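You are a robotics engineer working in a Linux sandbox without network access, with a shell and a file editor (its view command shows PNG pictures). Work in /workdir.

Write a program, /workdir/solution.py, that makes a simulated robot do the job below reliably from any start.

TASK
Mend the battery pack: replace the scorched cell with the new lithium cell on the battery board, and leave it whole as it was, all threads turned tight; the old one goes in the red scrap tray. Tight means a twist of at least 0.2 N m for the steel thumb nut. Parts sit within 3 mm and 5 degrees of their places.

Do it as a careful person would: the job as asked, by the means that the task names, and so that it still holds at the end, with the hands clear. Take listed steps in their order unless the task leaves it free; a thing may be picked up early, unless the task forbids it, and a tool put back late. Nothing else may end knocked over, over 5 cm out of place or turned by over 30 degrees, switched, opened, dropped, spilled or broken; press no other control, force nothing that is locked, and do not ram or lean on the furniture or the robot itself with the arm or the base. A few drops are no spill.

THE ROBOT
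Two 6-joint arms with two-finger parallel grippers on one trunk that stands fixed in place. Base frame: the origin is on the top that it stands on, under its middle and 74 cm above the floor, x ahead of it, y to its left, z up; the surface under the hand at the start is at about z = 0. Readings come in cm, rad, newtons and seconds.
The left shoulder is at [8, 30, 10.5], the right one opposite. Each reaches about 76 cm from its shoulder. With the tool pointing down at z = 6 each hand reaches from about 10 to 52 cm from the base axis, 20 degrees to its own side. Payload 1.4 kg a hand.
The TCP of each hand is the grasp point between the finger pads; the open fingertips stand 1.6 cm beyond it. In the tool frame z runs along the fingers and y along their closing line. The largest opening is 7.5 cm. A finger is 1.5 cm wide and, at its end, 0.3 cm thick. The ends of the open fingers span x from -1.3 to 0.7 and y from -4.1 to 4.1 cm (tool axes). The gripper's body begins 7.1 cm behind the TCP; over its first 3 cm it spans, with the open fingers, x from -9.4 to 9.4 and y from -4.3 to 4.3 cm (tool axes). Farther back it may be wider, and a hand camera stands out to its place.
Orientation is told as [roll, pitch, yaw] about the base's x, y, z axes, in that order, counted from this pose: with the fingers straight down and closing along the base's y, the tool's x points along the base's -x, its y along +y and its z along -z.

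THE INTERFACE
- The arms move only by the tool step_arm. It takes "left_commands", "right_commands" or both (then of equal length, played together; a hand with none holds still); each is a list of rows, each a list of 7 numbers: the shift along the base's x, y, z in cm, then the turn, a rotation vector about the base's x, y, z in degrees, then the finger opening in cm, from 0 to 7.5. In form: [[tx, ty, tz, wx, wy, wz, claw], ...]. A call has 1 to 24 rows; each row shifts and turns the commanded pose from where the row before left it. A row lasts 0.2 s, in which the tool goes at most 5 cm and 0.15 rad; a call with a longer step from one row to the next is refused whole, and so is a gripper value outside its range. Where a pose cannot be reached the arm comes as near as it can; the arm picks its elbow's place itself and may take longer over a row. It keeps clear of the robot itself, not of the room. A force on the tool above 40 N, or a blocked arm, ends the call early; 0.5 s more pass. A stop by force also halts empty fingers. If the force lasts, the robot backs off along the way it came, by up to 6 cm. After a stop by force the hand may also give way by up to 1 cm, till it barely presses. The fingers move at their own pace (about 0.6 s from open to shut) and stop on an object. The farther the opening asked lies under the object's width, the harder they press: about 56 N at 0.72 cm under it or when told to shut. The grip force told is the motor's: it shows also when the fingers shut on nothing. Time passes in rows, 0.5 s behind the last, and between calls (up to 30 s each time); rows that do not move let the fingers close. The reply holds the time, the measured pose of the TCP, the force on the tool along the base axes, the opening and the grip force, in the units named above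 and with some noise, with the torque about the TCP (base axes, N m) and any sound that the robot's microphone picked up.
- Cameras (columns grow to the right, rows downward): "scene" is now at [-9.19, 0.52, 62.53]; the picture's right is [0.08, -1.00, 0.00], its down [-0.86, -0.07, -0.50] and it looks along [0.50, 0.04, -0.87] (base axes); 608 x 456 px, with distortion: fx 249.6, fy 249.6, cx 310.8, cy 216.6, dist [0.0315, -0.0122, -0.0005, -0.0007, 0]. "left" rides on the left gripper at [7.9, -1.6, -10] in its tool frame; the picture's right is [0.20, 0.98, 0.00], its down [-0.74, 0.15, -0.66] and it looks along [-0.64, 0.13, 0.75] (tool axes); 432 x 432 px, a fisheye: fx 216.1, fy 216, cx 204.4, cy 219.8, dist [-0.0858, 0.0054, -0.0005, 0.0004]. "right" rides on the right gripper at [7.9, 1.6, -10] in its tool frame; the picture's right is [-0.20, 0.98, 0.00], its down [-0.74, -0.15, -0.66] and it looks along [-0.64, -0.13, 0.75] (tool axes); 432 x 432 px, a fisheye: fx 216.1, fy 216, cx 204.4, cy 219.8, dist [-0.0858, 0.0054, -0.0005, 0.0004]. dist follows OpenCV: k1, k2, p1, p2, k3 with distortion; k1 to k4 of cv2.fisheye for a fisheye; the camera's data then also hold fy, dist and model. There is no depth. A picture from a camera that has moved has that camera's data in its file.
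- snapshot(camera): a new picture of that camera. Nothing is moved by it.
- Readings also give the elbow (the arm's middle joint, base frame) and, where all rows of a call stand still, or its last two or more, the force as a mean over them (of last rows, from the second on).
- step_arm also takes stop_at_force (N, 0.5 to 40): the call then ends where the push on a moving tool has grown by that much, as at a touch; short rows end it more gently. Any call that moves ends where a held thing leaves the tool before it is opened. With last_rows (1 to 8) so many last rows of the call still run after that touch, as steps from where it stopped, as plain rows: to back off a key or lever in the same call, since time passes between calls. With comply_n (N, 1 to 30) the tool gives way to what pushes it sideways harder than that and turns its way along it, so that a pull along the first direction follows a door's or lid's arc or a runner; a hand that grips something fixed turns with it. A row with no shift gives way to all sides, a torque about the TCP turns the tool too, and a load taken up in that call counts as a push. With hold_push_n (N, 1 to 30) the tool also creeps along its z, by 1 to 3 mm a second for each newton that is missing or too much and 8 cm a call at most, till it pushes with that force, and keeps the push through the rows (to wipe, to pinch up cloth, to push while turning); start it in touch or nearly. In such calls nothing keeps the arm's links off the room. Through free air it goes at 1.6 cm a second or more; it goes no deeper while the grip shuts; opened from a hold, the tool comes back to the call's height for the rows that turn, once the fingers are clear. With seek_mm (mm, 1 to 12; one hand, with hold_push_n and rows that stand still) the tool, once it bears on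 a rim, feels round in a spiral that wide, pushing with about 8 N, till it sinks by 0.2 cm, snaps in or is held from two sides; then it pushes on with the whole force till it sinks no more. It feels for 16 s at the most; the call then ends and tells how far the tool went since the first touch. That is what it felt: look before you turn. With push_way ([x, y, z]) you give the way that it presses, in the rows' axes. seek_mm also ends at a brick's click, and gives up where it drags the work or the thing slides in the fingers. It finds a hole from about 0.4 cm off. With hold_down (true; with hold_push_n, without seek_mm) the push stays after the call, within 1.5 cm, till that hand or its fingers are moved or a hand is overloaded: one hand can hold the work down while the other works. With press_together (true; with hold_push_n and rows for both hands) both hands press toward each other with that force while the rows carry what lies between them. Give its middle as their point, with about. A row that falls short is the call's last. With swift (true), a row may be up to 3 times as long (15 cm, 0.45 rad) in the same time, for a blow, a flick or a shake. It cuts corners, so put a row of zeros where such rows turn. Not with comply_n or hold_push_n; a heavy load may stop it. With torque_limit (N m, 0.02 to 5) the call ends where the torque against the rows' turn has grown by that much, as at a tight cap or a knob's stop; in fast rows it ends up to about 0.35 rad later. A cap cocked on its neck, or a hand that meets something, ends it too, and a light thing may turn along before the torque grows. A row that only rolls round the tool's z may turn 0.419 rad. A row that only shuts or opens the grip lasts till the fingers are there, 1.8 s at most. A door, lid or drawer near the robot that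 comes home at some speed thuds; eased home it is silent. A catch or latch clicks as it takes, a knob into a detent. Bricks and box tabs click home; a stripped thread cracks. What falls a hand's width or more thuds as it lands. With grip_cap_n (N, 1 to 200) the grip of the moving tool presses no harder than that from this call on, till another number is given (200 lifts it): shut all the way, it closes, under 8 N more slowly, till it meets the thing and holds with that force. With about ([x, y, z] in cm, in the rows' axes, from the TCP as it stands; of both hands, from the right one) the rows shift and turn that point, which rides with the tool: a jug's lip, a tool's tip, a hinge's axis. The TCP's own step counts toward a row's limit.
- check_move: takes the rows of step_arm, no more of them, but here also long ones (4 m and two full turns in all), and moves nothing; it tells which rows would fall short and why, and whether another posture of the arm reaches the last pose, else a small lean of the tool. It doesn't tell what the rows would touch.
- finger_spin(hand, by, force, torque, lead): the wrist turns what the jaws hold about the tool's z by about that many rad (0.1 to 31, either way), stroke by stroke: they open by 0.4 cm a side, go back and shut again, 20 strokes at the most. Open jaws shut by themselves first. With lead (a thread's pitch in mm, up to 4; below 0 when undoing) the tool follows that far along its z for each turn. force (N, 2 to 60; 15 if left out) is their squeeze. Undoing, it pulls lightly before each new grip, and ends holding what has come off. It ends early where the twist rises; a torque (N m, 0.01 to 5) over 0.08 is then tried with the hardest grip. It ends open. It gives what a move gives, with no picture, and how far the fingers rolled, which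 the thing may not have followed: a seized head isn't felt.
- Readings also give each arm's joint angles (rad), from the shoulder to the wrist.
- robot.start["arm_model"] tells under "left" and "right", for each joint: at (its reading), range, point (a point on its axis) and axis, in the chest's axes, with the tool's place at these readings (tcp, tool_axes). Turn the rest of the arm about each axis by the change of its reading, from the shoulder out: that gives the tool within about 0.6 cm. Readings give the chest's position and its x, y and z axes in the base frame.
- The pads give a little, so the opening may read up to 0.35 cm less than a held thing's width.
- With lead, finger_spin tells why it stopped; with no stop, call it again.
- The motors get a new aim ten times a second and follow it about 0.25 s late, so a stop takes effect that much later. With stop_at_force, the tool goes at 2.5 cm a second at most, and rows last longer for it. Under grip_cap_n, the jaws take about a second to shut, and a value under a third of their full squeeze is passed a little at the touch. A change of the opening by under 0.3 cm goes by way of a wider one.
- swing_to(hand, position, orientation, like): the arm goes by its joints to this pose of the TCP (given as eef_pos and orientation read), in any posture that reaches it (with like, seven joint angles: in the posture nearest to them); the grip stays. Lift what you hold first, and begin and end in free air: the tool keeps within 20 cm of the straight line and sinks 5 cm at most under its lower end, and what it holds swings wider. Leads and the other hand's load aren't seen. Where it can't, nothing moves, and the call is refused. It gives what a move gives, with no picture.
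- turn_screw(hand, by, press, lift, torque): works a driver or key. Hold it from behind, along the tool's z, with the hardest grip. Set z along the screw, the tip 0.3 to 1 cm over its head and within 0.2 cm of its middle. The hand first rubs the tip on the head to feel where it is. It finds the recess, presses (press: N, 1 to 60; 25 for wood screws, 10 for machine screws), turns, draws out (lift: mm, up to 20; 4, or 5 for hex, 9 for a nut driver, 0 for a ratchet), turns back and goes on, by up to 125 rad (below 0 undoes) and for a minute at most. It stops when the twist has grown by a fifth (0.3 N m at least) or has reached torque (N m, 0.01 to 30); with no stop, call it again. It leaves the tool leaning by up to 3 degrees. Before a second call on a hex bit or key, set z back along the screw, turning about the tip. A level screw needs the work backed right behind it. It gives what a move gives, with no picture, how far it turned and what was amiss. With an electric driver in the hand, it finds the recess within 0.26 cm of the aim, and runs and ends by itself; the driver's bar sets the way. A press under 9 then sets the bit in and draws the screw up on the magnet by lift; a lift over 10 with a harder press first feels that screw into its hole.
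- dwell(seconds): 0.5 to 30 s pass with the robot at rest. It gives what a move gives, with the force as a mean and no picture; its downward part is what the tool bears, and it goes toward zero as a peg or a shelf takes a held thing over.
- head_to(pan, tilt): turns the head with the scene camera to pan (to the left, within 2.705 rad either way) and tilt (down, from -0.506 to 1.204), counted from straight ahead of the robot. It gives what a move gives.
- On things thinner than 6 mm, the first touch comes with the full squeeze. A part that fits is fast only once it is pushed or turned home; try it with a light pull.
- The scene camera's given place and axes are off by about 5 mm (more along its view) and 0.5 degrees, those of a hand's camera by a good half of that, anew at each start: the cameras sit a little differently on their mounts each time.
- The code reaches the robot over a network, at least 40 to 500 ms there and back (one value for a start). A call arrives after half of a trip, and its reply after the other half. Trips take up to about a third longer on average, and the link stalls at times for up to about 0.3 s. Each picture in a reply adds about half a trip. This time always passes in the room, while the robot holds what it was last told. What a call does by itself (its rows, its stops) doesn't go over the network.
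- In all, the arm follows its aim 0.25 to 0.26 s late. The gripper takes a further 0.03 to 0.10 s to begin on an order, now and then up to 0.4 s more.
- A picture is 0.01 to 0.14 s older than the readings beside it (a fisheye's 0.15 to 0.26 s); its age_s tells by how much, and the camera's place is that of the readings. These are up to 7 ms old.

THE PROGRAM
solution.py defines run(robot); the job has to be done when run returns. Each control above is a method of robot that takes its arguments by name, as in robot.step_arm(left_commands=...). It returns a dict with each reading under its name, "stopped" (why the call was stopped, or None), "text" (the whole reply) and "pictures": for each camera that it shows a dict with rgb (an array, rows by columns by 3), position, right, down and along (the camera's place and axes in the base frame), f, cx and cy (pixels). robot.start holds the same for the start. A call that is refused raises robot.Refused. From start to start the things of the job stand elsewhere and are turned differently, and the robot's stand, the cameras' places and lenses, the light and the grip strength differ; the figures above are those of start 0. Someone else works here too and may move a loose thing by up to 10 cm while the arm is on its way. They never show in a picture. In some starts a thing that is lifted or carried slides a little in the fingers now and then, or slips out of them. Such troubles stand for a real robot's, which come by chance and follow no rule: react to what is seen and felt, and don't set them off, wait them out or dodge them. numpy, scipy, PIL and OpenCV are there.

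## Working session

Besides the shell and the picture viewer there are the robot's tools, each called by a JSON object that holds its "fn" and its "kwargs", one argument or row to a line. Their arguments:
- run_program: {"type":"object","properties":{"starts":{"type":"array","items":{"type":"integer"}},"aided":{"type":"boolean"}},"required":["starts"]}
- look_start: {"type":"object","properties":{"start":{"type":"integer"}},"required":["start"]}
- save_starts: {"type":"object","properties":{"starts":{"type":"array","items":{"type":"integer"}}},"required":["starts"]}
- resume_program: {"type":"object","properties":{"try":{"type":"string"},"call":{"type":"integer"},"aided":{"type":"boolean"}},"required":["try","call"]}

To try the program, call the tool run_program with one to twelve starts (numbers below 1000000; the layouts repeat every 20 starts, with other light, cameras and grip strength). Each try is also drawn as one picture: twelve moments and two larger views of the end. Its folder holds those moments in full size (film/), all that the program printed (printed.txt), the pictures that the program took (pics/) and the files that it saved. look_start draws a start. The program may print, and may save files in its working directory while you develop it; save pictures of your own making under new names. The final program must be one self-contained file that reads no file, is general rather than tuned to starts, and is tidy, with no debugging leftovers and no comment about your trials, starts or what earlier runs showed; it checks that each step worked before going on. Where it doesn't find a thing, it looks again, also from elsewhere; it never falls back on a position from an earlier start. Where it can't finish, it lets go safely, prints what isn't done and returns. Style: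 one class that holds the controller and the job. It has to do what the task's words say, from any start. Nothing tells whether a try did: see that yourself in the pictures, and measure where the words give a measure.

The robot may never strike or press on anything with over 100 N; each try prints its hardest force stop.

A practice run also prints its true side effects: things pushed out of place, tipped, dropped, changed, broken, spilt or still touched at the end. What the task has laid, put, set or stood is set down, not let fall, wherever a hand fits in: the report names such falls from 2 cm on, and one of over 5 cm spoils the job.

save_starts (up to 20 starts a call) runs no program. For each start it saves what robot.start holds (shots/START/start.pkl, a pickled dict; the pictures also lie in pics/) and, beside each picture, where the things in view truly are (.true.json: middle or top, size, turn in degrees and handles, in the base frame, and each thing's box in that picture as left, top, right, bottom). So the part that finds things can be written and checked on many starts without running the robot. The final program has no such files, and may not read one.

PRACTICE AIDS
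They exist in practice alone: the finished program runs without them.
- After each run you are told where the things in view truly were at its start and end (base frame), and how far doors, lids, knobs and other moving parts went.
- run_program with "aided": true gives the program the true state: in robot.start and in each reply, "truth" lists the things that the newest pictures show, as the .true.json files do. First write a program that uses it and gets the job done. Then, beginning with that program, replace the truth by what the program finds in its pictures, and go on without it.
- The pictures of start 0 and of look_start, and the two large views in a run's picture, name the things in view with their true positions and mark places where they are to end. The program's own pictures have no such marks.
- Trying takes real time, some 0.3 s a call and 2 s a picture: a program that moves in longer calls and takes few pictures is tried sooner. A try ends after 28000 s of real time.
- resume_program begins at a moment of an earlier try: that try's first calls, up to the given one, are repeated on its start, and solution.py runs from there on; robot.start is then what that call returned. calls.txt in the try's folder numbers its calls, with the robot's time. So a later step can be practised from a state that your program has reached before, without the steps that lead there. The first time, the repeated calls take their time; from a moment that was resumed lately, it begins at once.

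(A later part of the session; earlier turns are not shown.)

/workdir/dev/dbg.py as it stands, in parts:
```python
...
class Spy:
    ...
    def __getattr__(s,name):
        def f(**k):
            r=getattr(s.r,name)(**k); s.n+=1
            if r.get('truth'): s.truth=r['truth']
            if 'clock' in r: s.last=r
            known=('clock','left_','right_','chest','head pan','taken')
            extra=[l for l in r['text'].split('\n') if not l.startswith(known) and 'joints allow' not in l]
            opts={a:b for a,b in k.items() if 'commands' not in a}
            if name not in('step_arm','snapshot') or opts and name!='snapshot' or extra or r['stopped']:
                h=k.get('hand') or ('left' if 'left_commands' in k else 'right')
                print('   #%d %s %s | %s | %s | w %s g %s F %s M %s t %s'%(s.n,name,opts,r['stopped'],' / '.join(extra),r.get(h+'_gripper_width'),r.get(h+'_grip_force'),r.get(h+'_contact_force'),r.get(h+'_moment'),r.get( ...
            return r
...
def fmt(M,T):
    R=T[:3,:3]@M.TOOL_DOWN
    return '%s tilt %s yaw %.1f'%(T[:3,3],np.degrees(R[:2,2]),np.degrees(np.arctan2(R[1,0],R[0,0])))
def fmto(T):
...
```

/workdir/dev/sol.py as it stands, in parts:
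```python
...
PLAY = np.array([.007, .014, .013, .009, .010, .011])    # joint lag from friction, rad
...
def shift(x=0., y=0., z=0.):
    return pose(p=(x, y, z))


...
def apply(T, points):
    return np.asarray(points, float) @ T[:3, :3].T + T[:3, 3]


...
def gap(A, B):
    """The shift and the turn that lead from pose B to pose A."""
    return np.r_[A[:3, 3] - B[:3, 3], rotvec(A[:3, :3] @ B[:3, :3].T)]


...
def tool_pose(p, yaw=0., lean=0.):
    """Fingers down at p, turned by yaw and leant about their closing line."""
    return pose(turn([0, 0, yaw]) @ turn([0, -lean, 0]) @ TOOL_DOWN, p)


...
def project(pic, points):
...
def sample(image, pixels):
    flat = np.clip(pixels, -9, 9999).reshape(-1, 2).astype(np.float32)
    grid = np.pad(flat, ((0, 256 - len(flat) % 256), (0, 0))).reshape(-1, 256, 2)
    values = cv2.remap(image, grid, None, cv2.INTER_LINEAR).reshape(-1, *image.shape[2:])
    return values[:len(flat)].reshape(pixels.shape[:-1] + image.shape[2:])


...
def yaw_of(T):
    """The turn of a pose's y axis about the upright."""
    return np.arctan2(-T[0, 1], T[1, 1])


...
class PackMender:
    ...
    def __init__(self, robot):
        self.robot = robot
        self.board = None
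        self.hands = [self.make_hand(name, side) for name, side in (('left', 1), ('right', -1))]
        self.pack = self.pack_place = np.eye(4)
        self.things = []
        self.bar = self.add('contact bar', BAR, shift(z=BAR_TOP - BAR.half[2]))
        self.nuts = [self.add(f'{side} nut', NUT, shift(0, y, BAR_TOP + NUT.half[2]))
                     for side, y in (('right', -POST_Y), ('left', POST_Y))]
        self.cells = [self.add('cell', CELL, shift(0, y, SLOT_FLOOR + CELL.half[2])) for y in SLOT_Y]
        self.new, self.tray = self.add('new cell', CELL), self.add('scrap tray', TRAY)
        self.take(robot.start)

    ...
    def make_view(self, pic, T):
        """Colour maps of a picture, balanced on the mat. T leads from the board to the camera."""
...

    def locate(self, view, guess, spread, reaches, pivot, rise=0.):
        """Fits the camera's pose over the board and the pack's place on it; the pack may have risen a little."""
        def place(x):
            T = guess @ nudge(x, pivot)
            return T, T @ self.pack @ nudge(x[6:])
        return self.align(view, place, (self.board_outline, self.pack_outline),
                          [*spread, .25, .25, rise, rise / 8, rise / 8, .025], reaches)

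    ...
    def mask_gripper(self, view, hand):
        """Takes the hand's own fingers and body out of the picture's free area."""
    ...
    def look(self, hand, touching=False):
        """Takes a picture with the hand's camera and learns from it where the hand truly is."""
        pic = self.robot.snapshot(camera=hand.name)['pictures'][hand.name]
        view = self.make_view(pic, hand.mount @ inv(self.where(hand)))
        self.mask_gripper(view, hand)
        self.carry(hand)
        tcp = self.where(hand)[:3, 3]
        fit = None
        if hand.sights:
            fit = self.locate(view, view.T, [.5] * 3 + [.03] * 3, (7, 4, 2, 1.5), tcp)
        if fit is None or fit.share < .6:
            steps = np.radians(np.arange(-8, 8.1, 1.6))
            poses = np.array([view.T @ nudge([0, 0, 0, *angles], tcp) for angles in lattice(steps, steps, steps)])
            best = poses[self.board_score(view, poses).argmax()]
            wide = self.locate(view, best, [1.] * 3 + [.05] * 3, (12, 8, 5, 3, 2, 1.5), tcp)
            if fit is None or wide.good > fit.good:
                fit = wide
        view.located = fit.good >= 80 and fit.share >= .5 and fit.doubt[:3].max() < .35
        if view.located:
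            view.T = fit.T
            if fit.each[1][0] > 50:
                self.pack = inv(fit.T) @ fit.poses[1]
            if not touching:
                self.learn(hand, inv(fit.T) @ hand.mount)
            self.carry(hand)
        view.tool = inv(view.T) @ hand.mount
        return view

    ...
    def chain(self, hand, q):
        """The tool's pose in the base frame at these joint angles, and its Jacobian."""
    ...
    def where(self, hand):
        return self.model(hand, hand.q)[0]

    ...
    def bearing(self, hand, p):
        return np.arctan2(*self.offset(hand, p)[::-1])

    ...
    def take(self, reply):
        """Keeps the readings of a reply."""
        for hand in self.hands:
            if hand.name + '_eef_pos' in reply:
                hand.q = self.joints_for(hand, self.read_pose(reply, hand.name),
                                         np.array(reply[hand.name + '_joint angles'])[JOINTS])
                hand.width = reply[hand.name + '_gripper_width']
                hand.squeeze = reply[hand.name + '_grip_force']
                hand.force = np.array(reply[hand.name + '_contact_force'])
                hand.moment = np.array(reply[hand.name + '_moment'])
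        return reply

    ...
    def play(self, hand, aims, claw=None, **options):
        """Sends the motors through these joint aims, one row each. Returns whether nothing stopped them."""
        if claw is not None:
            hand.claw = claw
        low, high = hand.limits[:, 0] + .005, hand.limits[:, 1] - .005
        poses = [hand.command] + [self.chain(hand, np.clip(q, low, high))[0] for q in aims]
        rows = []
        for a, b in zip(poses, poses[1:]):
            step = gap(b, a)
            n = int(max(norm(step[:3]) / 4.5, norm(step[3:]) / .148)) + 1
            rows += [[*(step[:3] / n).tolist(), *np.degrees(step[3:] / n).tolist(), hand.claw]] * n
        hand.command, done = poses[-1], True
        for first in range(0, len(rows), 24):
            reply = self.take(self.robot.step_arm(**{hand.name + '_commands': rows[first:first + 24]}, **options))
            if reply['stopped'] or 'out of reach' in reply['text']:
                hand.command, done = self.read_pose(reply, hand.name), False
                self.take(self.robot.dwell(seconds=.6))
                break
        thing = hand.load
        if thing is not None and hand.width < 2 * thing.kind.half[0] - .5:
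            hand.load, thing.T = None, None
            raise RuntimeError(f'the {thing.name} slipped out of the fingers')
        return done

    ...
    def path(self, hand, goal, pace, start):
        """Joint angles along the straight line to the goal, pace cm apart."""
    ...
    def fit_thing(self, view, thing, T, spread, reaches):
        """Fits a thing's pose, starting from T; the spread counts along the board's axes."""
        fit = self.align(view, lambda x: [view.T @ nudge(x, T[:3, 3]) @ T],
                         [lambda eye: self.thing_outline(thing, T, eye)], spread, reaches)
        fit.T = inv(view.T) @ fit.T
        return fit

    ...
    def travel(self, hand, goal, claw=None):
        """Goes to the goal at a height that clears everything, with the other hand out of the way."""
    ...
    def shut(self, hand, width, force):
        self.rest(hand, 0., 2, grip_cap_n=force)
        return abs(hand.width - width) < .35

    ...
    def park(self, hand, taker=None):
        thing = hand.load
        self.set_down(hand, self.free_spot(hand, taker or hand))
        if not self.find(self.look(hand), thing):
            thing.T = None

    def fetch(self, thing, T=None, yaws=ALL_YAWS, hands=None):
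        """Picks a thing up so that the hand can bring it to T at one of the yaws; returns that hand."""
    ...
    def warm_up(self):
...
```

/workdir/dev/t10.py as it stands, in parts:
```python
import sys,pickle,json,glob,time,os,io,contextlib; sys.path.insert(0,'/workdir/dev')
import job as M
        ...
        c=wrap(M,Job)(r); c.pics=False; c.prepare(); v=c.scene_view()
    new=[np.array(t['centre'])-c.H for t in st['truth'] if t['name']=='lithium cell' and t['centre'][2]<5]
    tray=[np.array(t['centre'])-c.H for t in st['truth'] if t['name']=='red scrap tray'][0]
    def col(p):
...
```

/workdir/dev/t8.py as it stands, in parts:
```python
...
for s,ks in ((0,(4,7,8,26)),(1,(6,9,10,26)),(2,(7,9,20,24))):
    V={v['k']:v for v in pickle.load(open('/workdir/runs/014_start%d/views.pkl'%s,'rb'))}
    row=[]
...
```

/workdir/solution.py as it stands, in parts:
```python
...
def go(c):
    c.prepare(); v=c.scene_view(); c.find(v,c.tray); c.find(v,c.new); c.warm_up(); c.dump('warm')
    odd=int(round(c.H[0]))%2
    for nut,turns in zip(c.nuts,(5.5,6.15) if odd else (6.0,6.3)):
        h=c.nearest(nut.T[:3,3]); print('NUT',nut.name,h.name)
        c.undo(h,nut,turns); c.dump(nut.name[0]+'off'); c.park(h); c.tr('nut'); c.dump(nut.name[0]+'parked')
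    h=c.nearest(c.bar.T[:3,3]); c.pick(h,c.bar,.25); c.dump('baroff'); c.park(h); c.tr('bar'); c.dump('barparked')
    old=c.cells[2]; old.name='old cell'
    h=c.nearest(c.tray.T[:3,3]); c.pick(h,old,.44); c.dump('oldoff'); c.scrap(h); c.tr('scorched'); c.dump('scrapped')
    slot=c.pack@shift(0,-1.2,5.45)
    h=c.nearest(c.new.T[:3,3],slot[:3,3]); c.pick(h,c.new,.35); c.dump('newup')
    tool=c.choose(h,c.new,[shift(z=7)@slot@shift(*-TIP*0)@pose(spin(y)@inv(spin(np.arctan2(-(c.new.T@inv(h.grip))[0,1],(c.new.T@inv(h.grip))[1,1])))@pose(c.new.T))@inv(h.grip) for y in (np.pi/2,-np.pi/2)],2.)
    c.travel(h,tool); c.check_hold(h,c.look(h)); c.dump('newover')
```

```bash
cd /workdir/dev; python - <<'E'
s=open('sol.py').read()
s=s.replace("def locate(self, view, guess, spread, reaches, pivot, rise=0.):","def locate(self, view, guess, spread, reaches, pivot):")
s=s.replace("the pack's place on it; the pack may have risen a little.","the pack's place on it.")
s=s.replace("[*spread, .25, .25, rise, rise / 8, rise / 8, .025]","[*spread, .25, .25, 0, 0, 0, .025]")
open('sol.py','w').write(s)
E
rm -f core.py job.py dbg.py
cat > dev.py <<'E'
import sys,pickle,time,os,traceback,numpy as np,cv2
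sys.path.insert(0,'/workdir/dev')
np.set_printoptions(suppress=True,linewidth=250,precision=2)
LOG=[sys.stdout]
def log(*a): print(*a,file=LOG[0],flush=True)
def draw(M,view,fits,scale=2):
    im=view.pic['rgb'][:,:,::-1]; im=(255*(im/255.)**.7).astype(np.uint8)
    im=cv2.resize(im,None,fx=scale,fy=scale,interpolation=cv2.INTER_CUBIC)
    P=lambda u:tuple(np.round((u+.5)*scale-.5).astype(int).tolist())
    for f in fits:
        rows,(hit,across,found,seen)=f.dbg; at=M.project(view.pic,rows[:,:3]); e=((at-hit)*across).sum(1)
        for u in at[seen]: cv2.circle(im,P(u),1,(0,255,255),-1)
        for u,x in zip(hit[found],e[found]): cv2.circle(im,P(u),1,(0,255,0) if abs(x)<.8 else (0,0,255),-1)
    if view.pic['model']=='fisheye': im=im[::-1,::-1]
    return np.ascontiguousarray(im)
class Spy:
    def __init__(s,robot):
        s.r=robot; s.start=robot.start; s.Refused=robot.Refused; s.n=0; s.last=robot.start; s.truth=robot.start.get('truth'); s.t0=time.time(); s.tn=0
    def __getattr__(s,name):
        def f(**k):
            r=getattr(s.r,name)(**k); s.n+=1
            if r.get('truth'): s.truth=r['truth']; s.tn=s.n
            if 'clock' in r and 'left_eef_pos' in r: s.last=r
            known=('clock','left_','right_','chest','head pan','taken')
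            extra=[l for l in r['text'].split('\n') if not l.startswith(known) and 'joints allow' not in l and not l.startswith(('hardest press','stops so far','stopped in'))]
            opts={a:b for a,b in k.items() if 'commands' not in a}
            if name not in('step_arm','snapshot','dwell') or (set(opts)-{'grip_cap_n','camera','seconds'}) or extra or r['stopped']:
                h=k.get('hand') or ('left' if 'left_commands' in k else 'right')
                log('   #%d %s %s | %s | %s | w %s g %s F %s M %s t %s'%(s.n,name,opts,r['stopped'],' / '.join(extra),r.get(h+'_gripper_width'),r.get(h+'_grip_force'),r.get(h+'_contact_force'),r.get(h+'_moment'),r.get('clock')))
            return r
        return f
def fmt(M,T):
    R=T[:3,:3]@M.TOOL_DOWN
    return '%s tilt %s yaw %.1f'%(T[:3,3],np.degrees(R[:2,2]).round(1),np.degrees(M.yaw_of(T)))
def fmto(T):
    R=T[:3,:3]
    return '%s tilt %s%s yaw %.1f'%(T[:3,3],np.degrees(R[:2,2]).round(1),'' if R[2,2]>0 else ' FLIP',np.degrees(np.arctan2(R[1,0],R[0,0])))
def wrap(M):
    class D(M.PackMender):
        pics=True
        def __init__(s,robot):
            s.k=0; s.views=[]; s.fits=[]; s.moves=[]
            super().__init__(Spy(robot))
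            t=[t for t in robot.start.get('truth') or [] if t['name']=='battery board']
            s.H=np.r_[np.subtract(t[0]['centre'][:2],[3,0]),0] if t else None
        def truth_of(s,thing,T):
            key={'new cell':'lithium cell','cell':'cell','scorched cell':'scorched','scrap tray':'red scrap','contact bar':'contact bar'}.get(thing.name,'nut')
            ts=[t for t in s.robot.truth or [] if key in t['name']]
            if not ts or s.H is None: return ''
            t=min(ts,key=lambda t:M.norm(np.array(t['centre'])-s.H-T[:3,3]))
            return 'ERR %s true yaw %s tilt %s'%(T[:3,3]-(np.array(t['centre'])-s.H),(t['yaw']+180)%180-90,t['tilt'])
        def find_edges(s,view,outline,reach,free):
            r=super().find_edges(view,outline,reach,free); s.edges=(outline,r); return r
        def align(s,view,*a,**k):
            f=super().align(view,*a,**k); f.dbg=s.edges; s.fits.append(f); return f
        def pic(s,name,view,fits):
            s.k+=1
            if s.pics: cv2.imwrite('d%03d_%s.jpg'%(s.k,name),draw(M,view,fits),[cv2.IMWRITE_JPEG_QUALITY,88])
        def look(s,hand,*a,**k):
            s.fits=[]; guess=s.where(hand); view=super().look(hand,*a,**k)
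            fit=([f for f in s.fits if f.T is view.T] or [max(s.fits,key=lambda f:f.good)])[0]
            s.pic('look',view,[fit]); T=M.inv(fit.T)@hand.mount; g=M.gap(T,guess)
            log(' look',s.k,hand.name[0],fit.good,round(fit.share,2),'%d/%d'%fit.each[1],'' if view.located else 'LOST','d',fit.doubt[:3].max().round(2),'off',g[:3],np.degrees(g[3:]).round(1),'pack',s.pack[:2,3],np.degrees(M.yaw_of(s.pack)).round(1),'TCP',fmt(M,T),'w',hand.width,'#',s.robot.n,'t',s.robot.last['clock'])
            s.views.append(dict(k=s.k,pic=view.pic,T=view.T,located=view.located,pack=s.pack,hand=hand.name,mount=hand.mount,width=hand.width,q=hand.q,truth=s.robot.truth,n=s.robot.n,grip=hand.grip,load=getattr(hand.load,'name',None),things=[(t.name,t.T,None if t.seat is None else t.seat.copy()) for t in s.things],H=s.H))
            return view
        def scene_view(s):
            view=super().scene_view(); s.pic('scene',view,s.fits[-1:])
            s.views.append(dict(k=s.k,pic=view.pic,T=view.T,pack=s.pack,hand=None,truth=s.robot.truth,n=s.robot.n,things=[(t.name,t.T,None if t.seat is None else t.seat.copy()) for t in s.things],H=s.H))
            return view
        def calibrate(s,hand):
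            r=super().calibrate(hand); f=s.fits[-1]; log('  fingers',r,f.good,round(f.share,2),f.x[:3]); return r
        def find(s,view,thing,*a,**k):
            s.fits=[]; r=super().find(view,thing,*a,**k); s.pic('find',view,s.fits[-1:])
            log('   find',s.k,thing.name,r,[(int(f.good),round(float(f.share),2)) for f in s.fits],*([fmto(thing.T),s.truth_of(thing,thing.T)] if r else [])); return r
        def check_hold(s,hand,view,*a,**k):
            s.fits=[]; old=hand.grip; r=super().check_hold(hand,view,*a,**k)
            fit=([f for f in s.fits if np.allclose(M.inv(hand.mount)@f.T,hand.grip)] or s.fits)[-1]; s.pic('hold',view,[fit]); g=M.gap(hand.grip,old); T=view.tool@hand.grip
            log('   hold',s.k,hand.load.name,r,[(int(f.good),round(float(f.share),2)) for f in s.fits][:6],'d',g[:3],np.degrees(g[3:]).round(1),fmto(T),s.truth_of(hand.load,T)); return r
        def play(s,hand,aims,claw=None,**o):
            q0=hand.q
            try: return super().play(hand,aims,claw,**o)
            finally: s.moves.append(dict(n=s.robot.n,hand=hand.name,q0=q0,aims=np.array(aims),q=hand.q,F=hand.force,M=hand.moment,sag=hand.sag,play=hand.play,caller=sys._getframe(1).f_code.co_name,J=s.chain(hand,hand.q)[1]))
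        def trim(s,hand,point,goal,*a,**k):
            n=s.robot.n; off0=goal-M.apply(s.where(hand),point); r=super().trim(hand,point,goal,*a,**k); log('   trim',off0,'->',r,'in',s.robot.n-n); return r
        def tug(s,hand,force):
            r=super().tug(hand,force); log('   tug',force,round(r,2),'F',hand.force); return r
        def tr(s,*names):
            for t in s.robot.truth or []:
                if any(n in t['name'] for n in names): log('      truth',t['name'],np.array(t['centre'])-s.H,t['yaw'],t['tilt'])
        def save(s):
            pickle.dump(s.views,open('views.pkl','wb')); pickle.dump(s.moves,open('moves.pkl','wb')); log('real time',round(time.time()-s.robot.t0),'sim',s.robot.last['clock'])
        def dump(s,name):
            d={k:v for k,v in s.__dict__.items() if k not in('robot','views','fits','edges','moves')}
            d['kinds']=(M.NUT,M.CELL,M.BAR,M.TRAY)
            pickle.dump(d,open('state_%s.pkl'%name,'wb')); log('STATE',name,'at call',s.robot.n)
        @classmethod
        def load(cls,robot,path,live=True):
            s=cls.__new__(cls); s.__dict__.update(pickle.load(open(path,'rb'))); s.robot=Spy(robot); s.views=[]; s.fits=[]; s.moves=[]
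            for t in s.things: t.kind=[n for o,n in zip(s.kinds,(M.NUT,M.CELL,M.BAR,M.TRAY)) if o is t.kind][0]
            for h in s.hands:
                if not hasattr(h,'sag'): h.sag,h.play=np.zeros(6),M.PLAY.copy()
            s.tray.name='scrap tray'
            if not hasattr(s.bar,'place'):
                s.bar.place=M.shift(z=9.2)
                for n,y in zip(s.nuts,(-6.8,6.8)): n.place=M.shift(0,y,10.4)
                for n,y in zip(s.cells,M.SLOT_Y): n.place=M.shift(0,y,5.45)
            if live: s.take(robot.start)
            return s
    return D
def main(robot,M,go,state=None):
    LOG[0]=open('log.txt','w'); D=wrap(M)
    c=D.load(robot,state) if state else D(robot)
    try: go(c)
    except Exception as e: log(traceback.format_exc()); print('EXC',repr(e)[:150])
    finally: c.save()
E
cat > ld.py <<'E'
import sys,pickle,os; sys.path.insert(0,'/workdir/dev')
import sol as M
from sol import *
from dev import *
def ld(run,name):
    n=int(run.split('start')[1])%20
    st=pickle.load(open('/workdir/shots/%d/start.pkl'%n,'rb'))
    c=wrap(M).load(Record(start=st,Refused=Exception),'/workdir/runs/%s/state_%s.pkl'%(run,name),False); c.pics=False
    return c
def views(run): return {v['k']:v for v in pickle.load(open('/workdir/runs/%s/views.pkl'%run,'rb'))}
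def remake(c,v):
    c.pack=v['pack']; c.robot.truth=v['truth']
    for t,(n,T,seat) in zip(c.things,v['things']): t.T,t.seat,t.name=T,seat,n
    view=c.make_view(v['pic'],v['T']); view.located=True
    if v['hand'] is None: return None,view
    h=[h for h in c.hands if h.name==v['hand']][0]; h.mount,h.width,h.q=v['mount'],v['width'],v['q']
    c.mask_gripper(view,h); view.tool=inv(v['T'])@h.mount
    h.grip=v['grip']; h.load=([t for t in c.things if t.name==v['load']] or [None])[0]
    return h,view
E
cat > ../show.sh <<'E'
#!/bin/bash
d=$(ls -d /workdir/runs/* | tail -1); [ -n "$1" ] && d=$(ls -d /workdir/runs/$1); echo $d; cut -c1-${W:-240} $d/log.txt
E
cat > t15.py <<'E'
from ld import *
ims=[]
for run,ks in (('016_start1',(36,39,84,86)),('016_start11',(66,68,73))):
    V=views(run); c=ld(run,'barparked')
    for k in ks:
        v=V[k]; h,view=remake(c,v)
        f=c.locate(view,view.T,[.5]*3+[.03]*3,(7,4,2,1.5),view.tool[:3,3]); print(k,f.good,f.share,f.each,f.doubt[:3],f.x[:3]); fs=[f]
        if h.load: view.T=f.T; view.tool=inv(f.T)@h.mount; c.check_hold(h,view); fs.append(c.fits[-1])
        ims.append(draw(M,view,fs)[130:780,100:750])
while len(ims)%3: ims.append(ims[0]*0)
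cv2.imwrite('/workdir/v/a.png',np.vstack([np.hstack(ims[i:i+3]) for i in range(0,6,3)]))
E
python t15.py
```

```text
36 568 0.8316251830161054 [(np.int64(181), np.int64(214)), (np.int64(387), np.int64(469))] [0.02 0.03 0.01] [-0.01 -0.   -0.02]
   hold 91 right nut True [(24, 0.59), (28, 0.7)] d [-0.12  0.01  0.09] [ 0.1  0.6 -0. ] [-0.25 -7.1  13.35] tilt [0.6 0.4] yaw 2.6 ERR [ 0.15  0.1  -0.15] true yaw 66.0 tilt 1
39 237 0.6752136752136753 [(np.int64(18), np.int64(18)), (np.int64(219), np.int64(333))] [0.02 0.22 0.02] [-0.27  0.37  0.32]
   hold 92 right nut True [(28, 0.68)] d [-0.03  0.   -0.02] [-0.  0.  0.] [-8.98  1.01  3.37] tilt [0.5 1.6] yaw 73.3 ERR [-0.08  0.11 -0.13] true yaw -44.0 tilt 1
84 195 0.9512195121951219 [(np.int64(78), np.int64(79)), (np.int64(117), np.int64(126))] [0.1  0.2  0.03] [-0.   -0.03 -0.  ]
   hold 93 contact bar True [(132, 0.79)] d [0.   0.01 0.02] [-0.1  0.  -0.1] [-0.08 -0.16 13.11] tilt [ 0.8 -0.3] yaw -0.8 ERR [0.22 0.24 0.01] true yaw -1.0 tilt 0
86 113 0.7902097902097902 [(np.int64(109), np.int64(139)), (np.int64(4), np.int64(4))] [0.05 0.02 0.05] [-0.02 -0.   -0.  ]
   hold 94 contact bar True [(117, 0.69)] d [-0.01 -0.01 -0.  ] [ 0. -0. -0.] [  1.26 -34.06   3.91] tilt [ 0.1 -1.3] yaw -92.2 ERR [-0.04  0.04 -0.09] true yaw 88.0 tilt 1
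66 201 0.9804878048780488 [(np.int64(79), np.int64(79)), (np.int64(122), np.int64(126))] [0.1  0.17 0.03] [-0.02  0.   -0.  ]
   hold 73 contact bar True [(125, 0.75)] d [-0.01 -0.   -0.02] [-0.1 -0.1  0.1] [-0.35  0.15 13.08] tilt [ 0.5 -0.2] yaw 1.1 ERR [0.15 0.15 0.08] true yaw 1.0 tilt 0
68 126 0.9264705882352942 [(np.int64(126), np.int64(136)), (np.int64(0), np.int64(0))] [0.04 0.01 0.03] [0.   0.   0.01]
   hold 74 contact bar True [(132, 0.79)] d [-0.   -0.   -0.02] [-0.2  0.1  0. ] [  0.65 -32.74   3.63] tilt [-0.4 -1.3] yaw -89.1 ERR [ 0.05 -0.04 -0.07] true yaw -89.0 tilt 1
73 324 0.6967741935483871 [(np.int64(129), np.int64(147)), (np.int64(195), np.int64(318))] [0.04 0.06 0.02] [0.01 0.01 0.  ]
```

View /workdir/v/a.png

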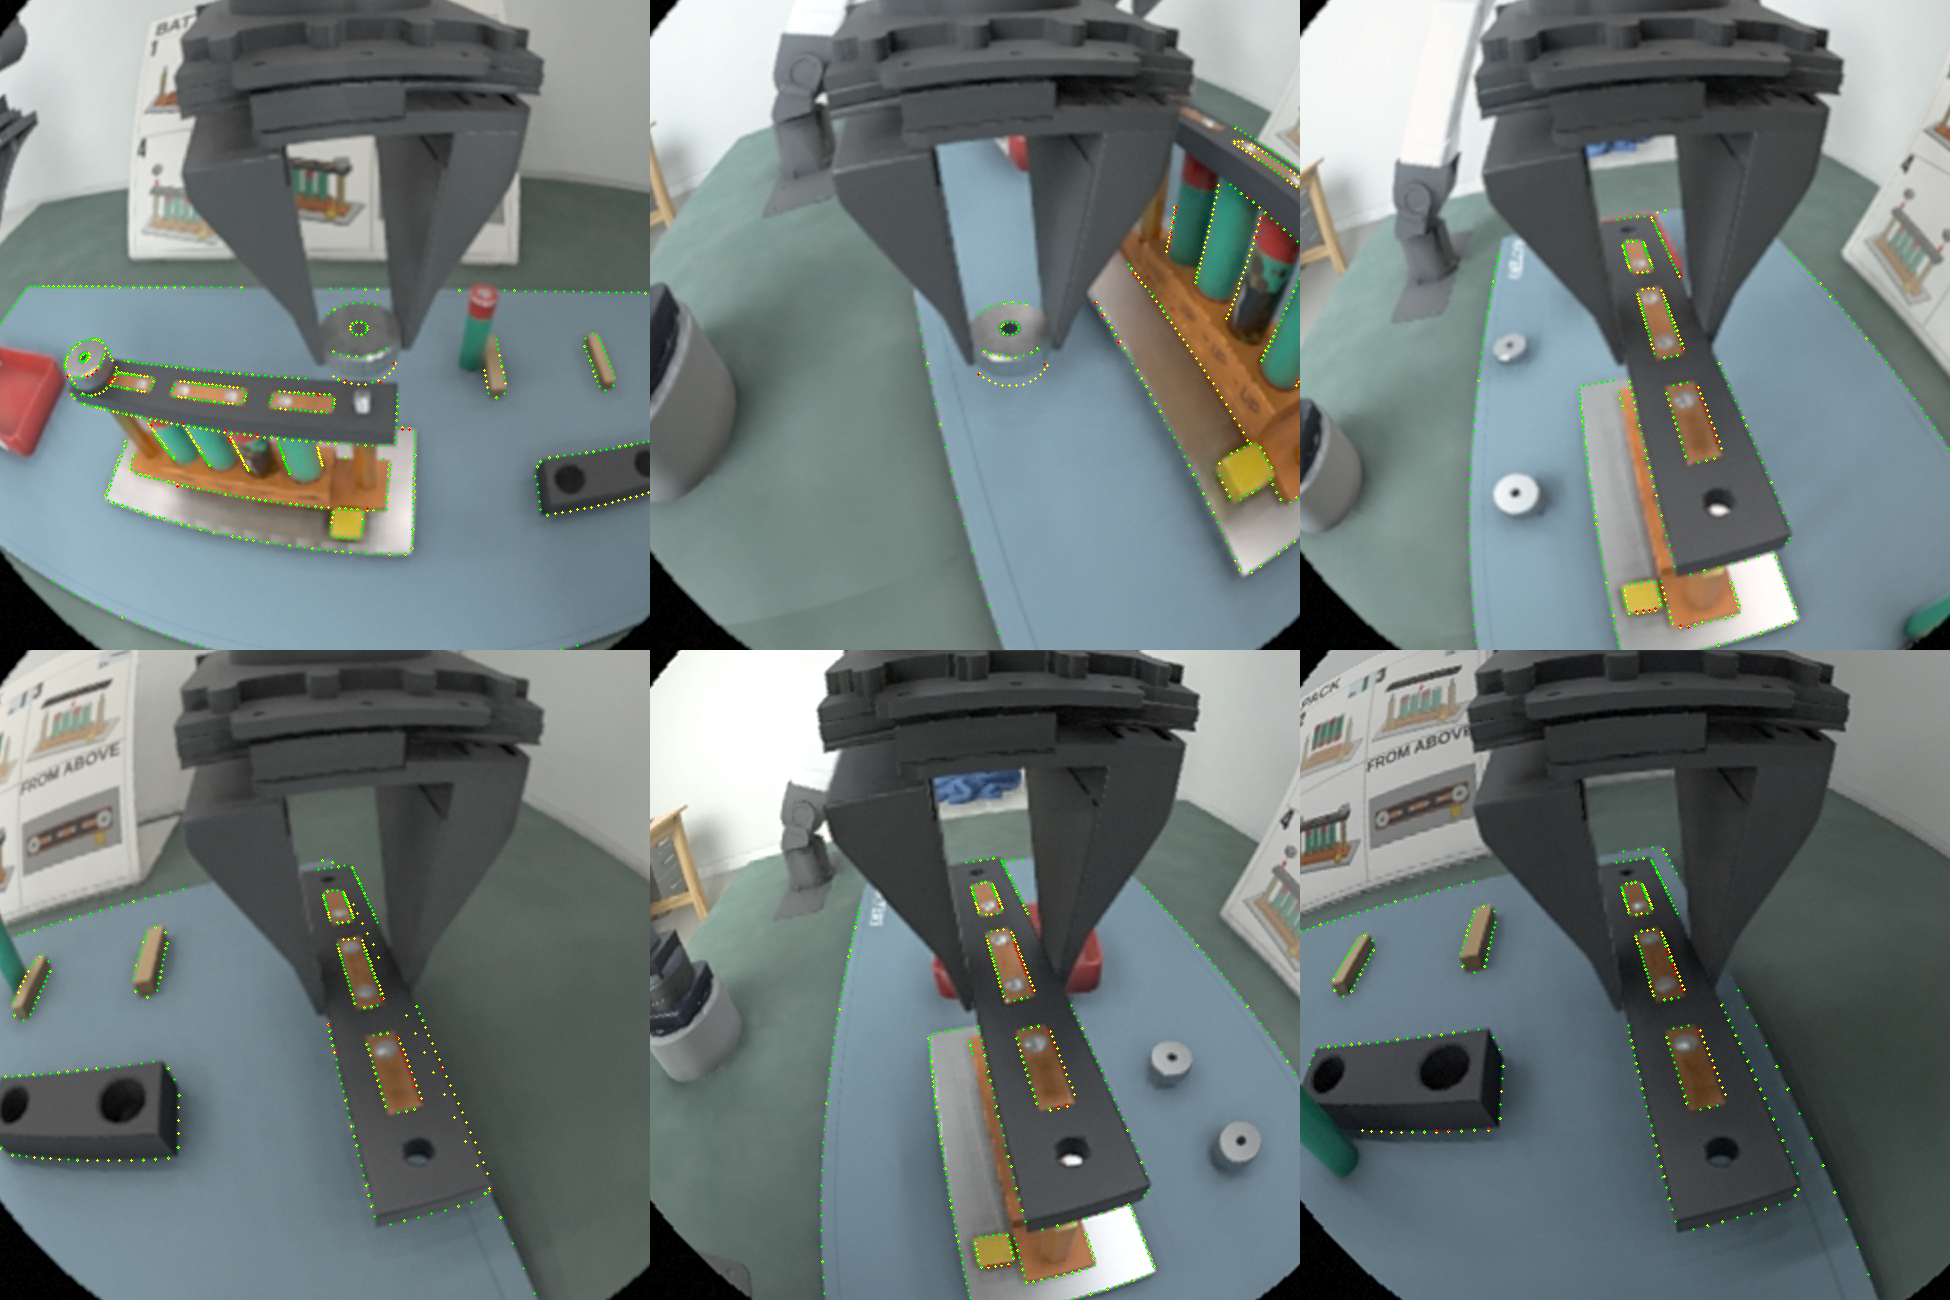

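```bash
cd /workdir/dev; cat > t16.py <<'E'
from ld import *
# measure strip edges in the bar frame from held and seated views, with the bar fitted by its silhouette and the strips
res={}
for run,ks in (('016_start1',(80,81,82,84,86)),('016_start11',(62,63,64,66,68)),('016_start3',(62,63,64,66,68))):
    V=views(run); c=ld(run,'barparked')
    for k in ks:
        if k not in V: continue
        h,view=remake(c,V[k]); T=c.bar.T
        if h.load: T=view.tool@h.grip
        for w in (.36,.4,.43,.46):
          for hh in (.5,.54,.58):
            M.STRIPS[:]=[((-w,a,.4),(w,b,hh)) for a,b in ((-5.65,-3),(-1.82,1.82),(3,5.65))]
            f=c.fit_thing(view,c.bar,T,[.1,.1,.1,.01,.01,.01],(3,2,1.5)); res.setdefault((w,hh),[]).append(f.good)
for k,v in res.items(): print(k,sum(v))
w,hh=max(res,key=lambda k:sum(res[k]))
for run,ks in (('016_start1',(80,82,84,86)),('016_start11',(62,66,68))):
    V=views(run); c=ld(run,'barparked')
    for k in ks:
        h,view=remake(c,V[k]); T=c.bar.T
        if h.load: T=view.tool@h.grip
        M.STRIPS[:]=[((-w,a,.4),(w,b,hh)) for a,b in ((-5.65,-3),(-1.82,1.82),(3,5.65))]
        f=c.fit_thing(view,c.bar,T,[.1,.1,.1,.01,.01,.01],(3,2,1.5)); P=view.T@f.T
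        ys=np.arange(-6.5,6.5,.01); pts=np.c_[0*ys+.28,ys,0*ys+hh]; m=sample(view.log[...,0]-view.log[...,2],project(view.pic,apply(P,pts)))
        lin=sample(view.rgb[...,0]-view.rgb[...,2],project(view.pic,apply(P,pts))); th=(np.percentile(lin,80)+np.percentile(lin,10))/2
        print(k,f.share.round(2),ys[1:][np.diff(lin>th)].round(2))
E
python t16.py
```

```text
(0.36, 0.5) 2040
(0.36, 0.54) 2018
(0.36, 0.58) 1983
(0.4, 0.5) 2336
(0.4, 0.54) 2359
(0.4, 0.58) 2362
(0.43, 0.5) 2314
(0.43, 0.54) 2316
(0.43, 0.58) 2302
(0.46, 0.5) 2111
(0.46, 0.54) 2086
(0.46, 0.58) 2060
80 0.87 [-5.63 -3.65 -3.5  -3.   -1.82  1.87  2.97  5.67]
82 0.87 [-5.65 -3.58 -3.57 -3.02 -1.83  1.78  2.91  5.63]
84 0.86 [-5.65 -3.61 -3.51 -3.02 -1.8  -1.2  -1.17  1.82  2.93  5.69]
86 0.81 [-5.63 -2.96 -1.76 -1.26 -0.93  1.81  2.96  5.67]
62 0.86 [-5.61 -3.02 -1.81  1.85  2.99  5.62]
66 0.88 [-5.64 -3.78 -3.39 -3.11 -1.81 -1.26 -1.19  1.8   2.9   5.65]
68 0.87 [-5.67 -3.04 -1.87  1.75  2.85  5.7 ]
```

```bash
cd /workdir; sed -i 's/STRIPS = .*/STRIPS = [((-.41, a, .5), (.41, b, .56)) for a, b in ((-5.65, -2.98), (-1.81, 1.81), (2.98, 5.65))]    # on the bar/' dev/sol.py
cat > solution.py <<'E'
import sys; sys.path.insert(0,'/workdir/dev')
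import sol as M
from sol import *
from dev import *
def run(robot): main(robot,M,go)
def go(c):
    c.warm_up(); c.dump('warm'); n=0
    for i in range(5):
        try:
            h=c.fetch(c.new); c.dump('up%d'%i)
            p=np.array([-2,12*h.side,18.]); c.travel(h,tool_pose(p,c.bearing(h,p),.4)); c.check_hold(h,c.look(h))
            c.park(h); n+=1
        except RuntimeError as e:
            log('TROUBLE',e); print('TROUBLE',e); c.scene_view(); c.tr('lithium','tray','holder')
        if n==2: break
E
```

```text
(no output)
```

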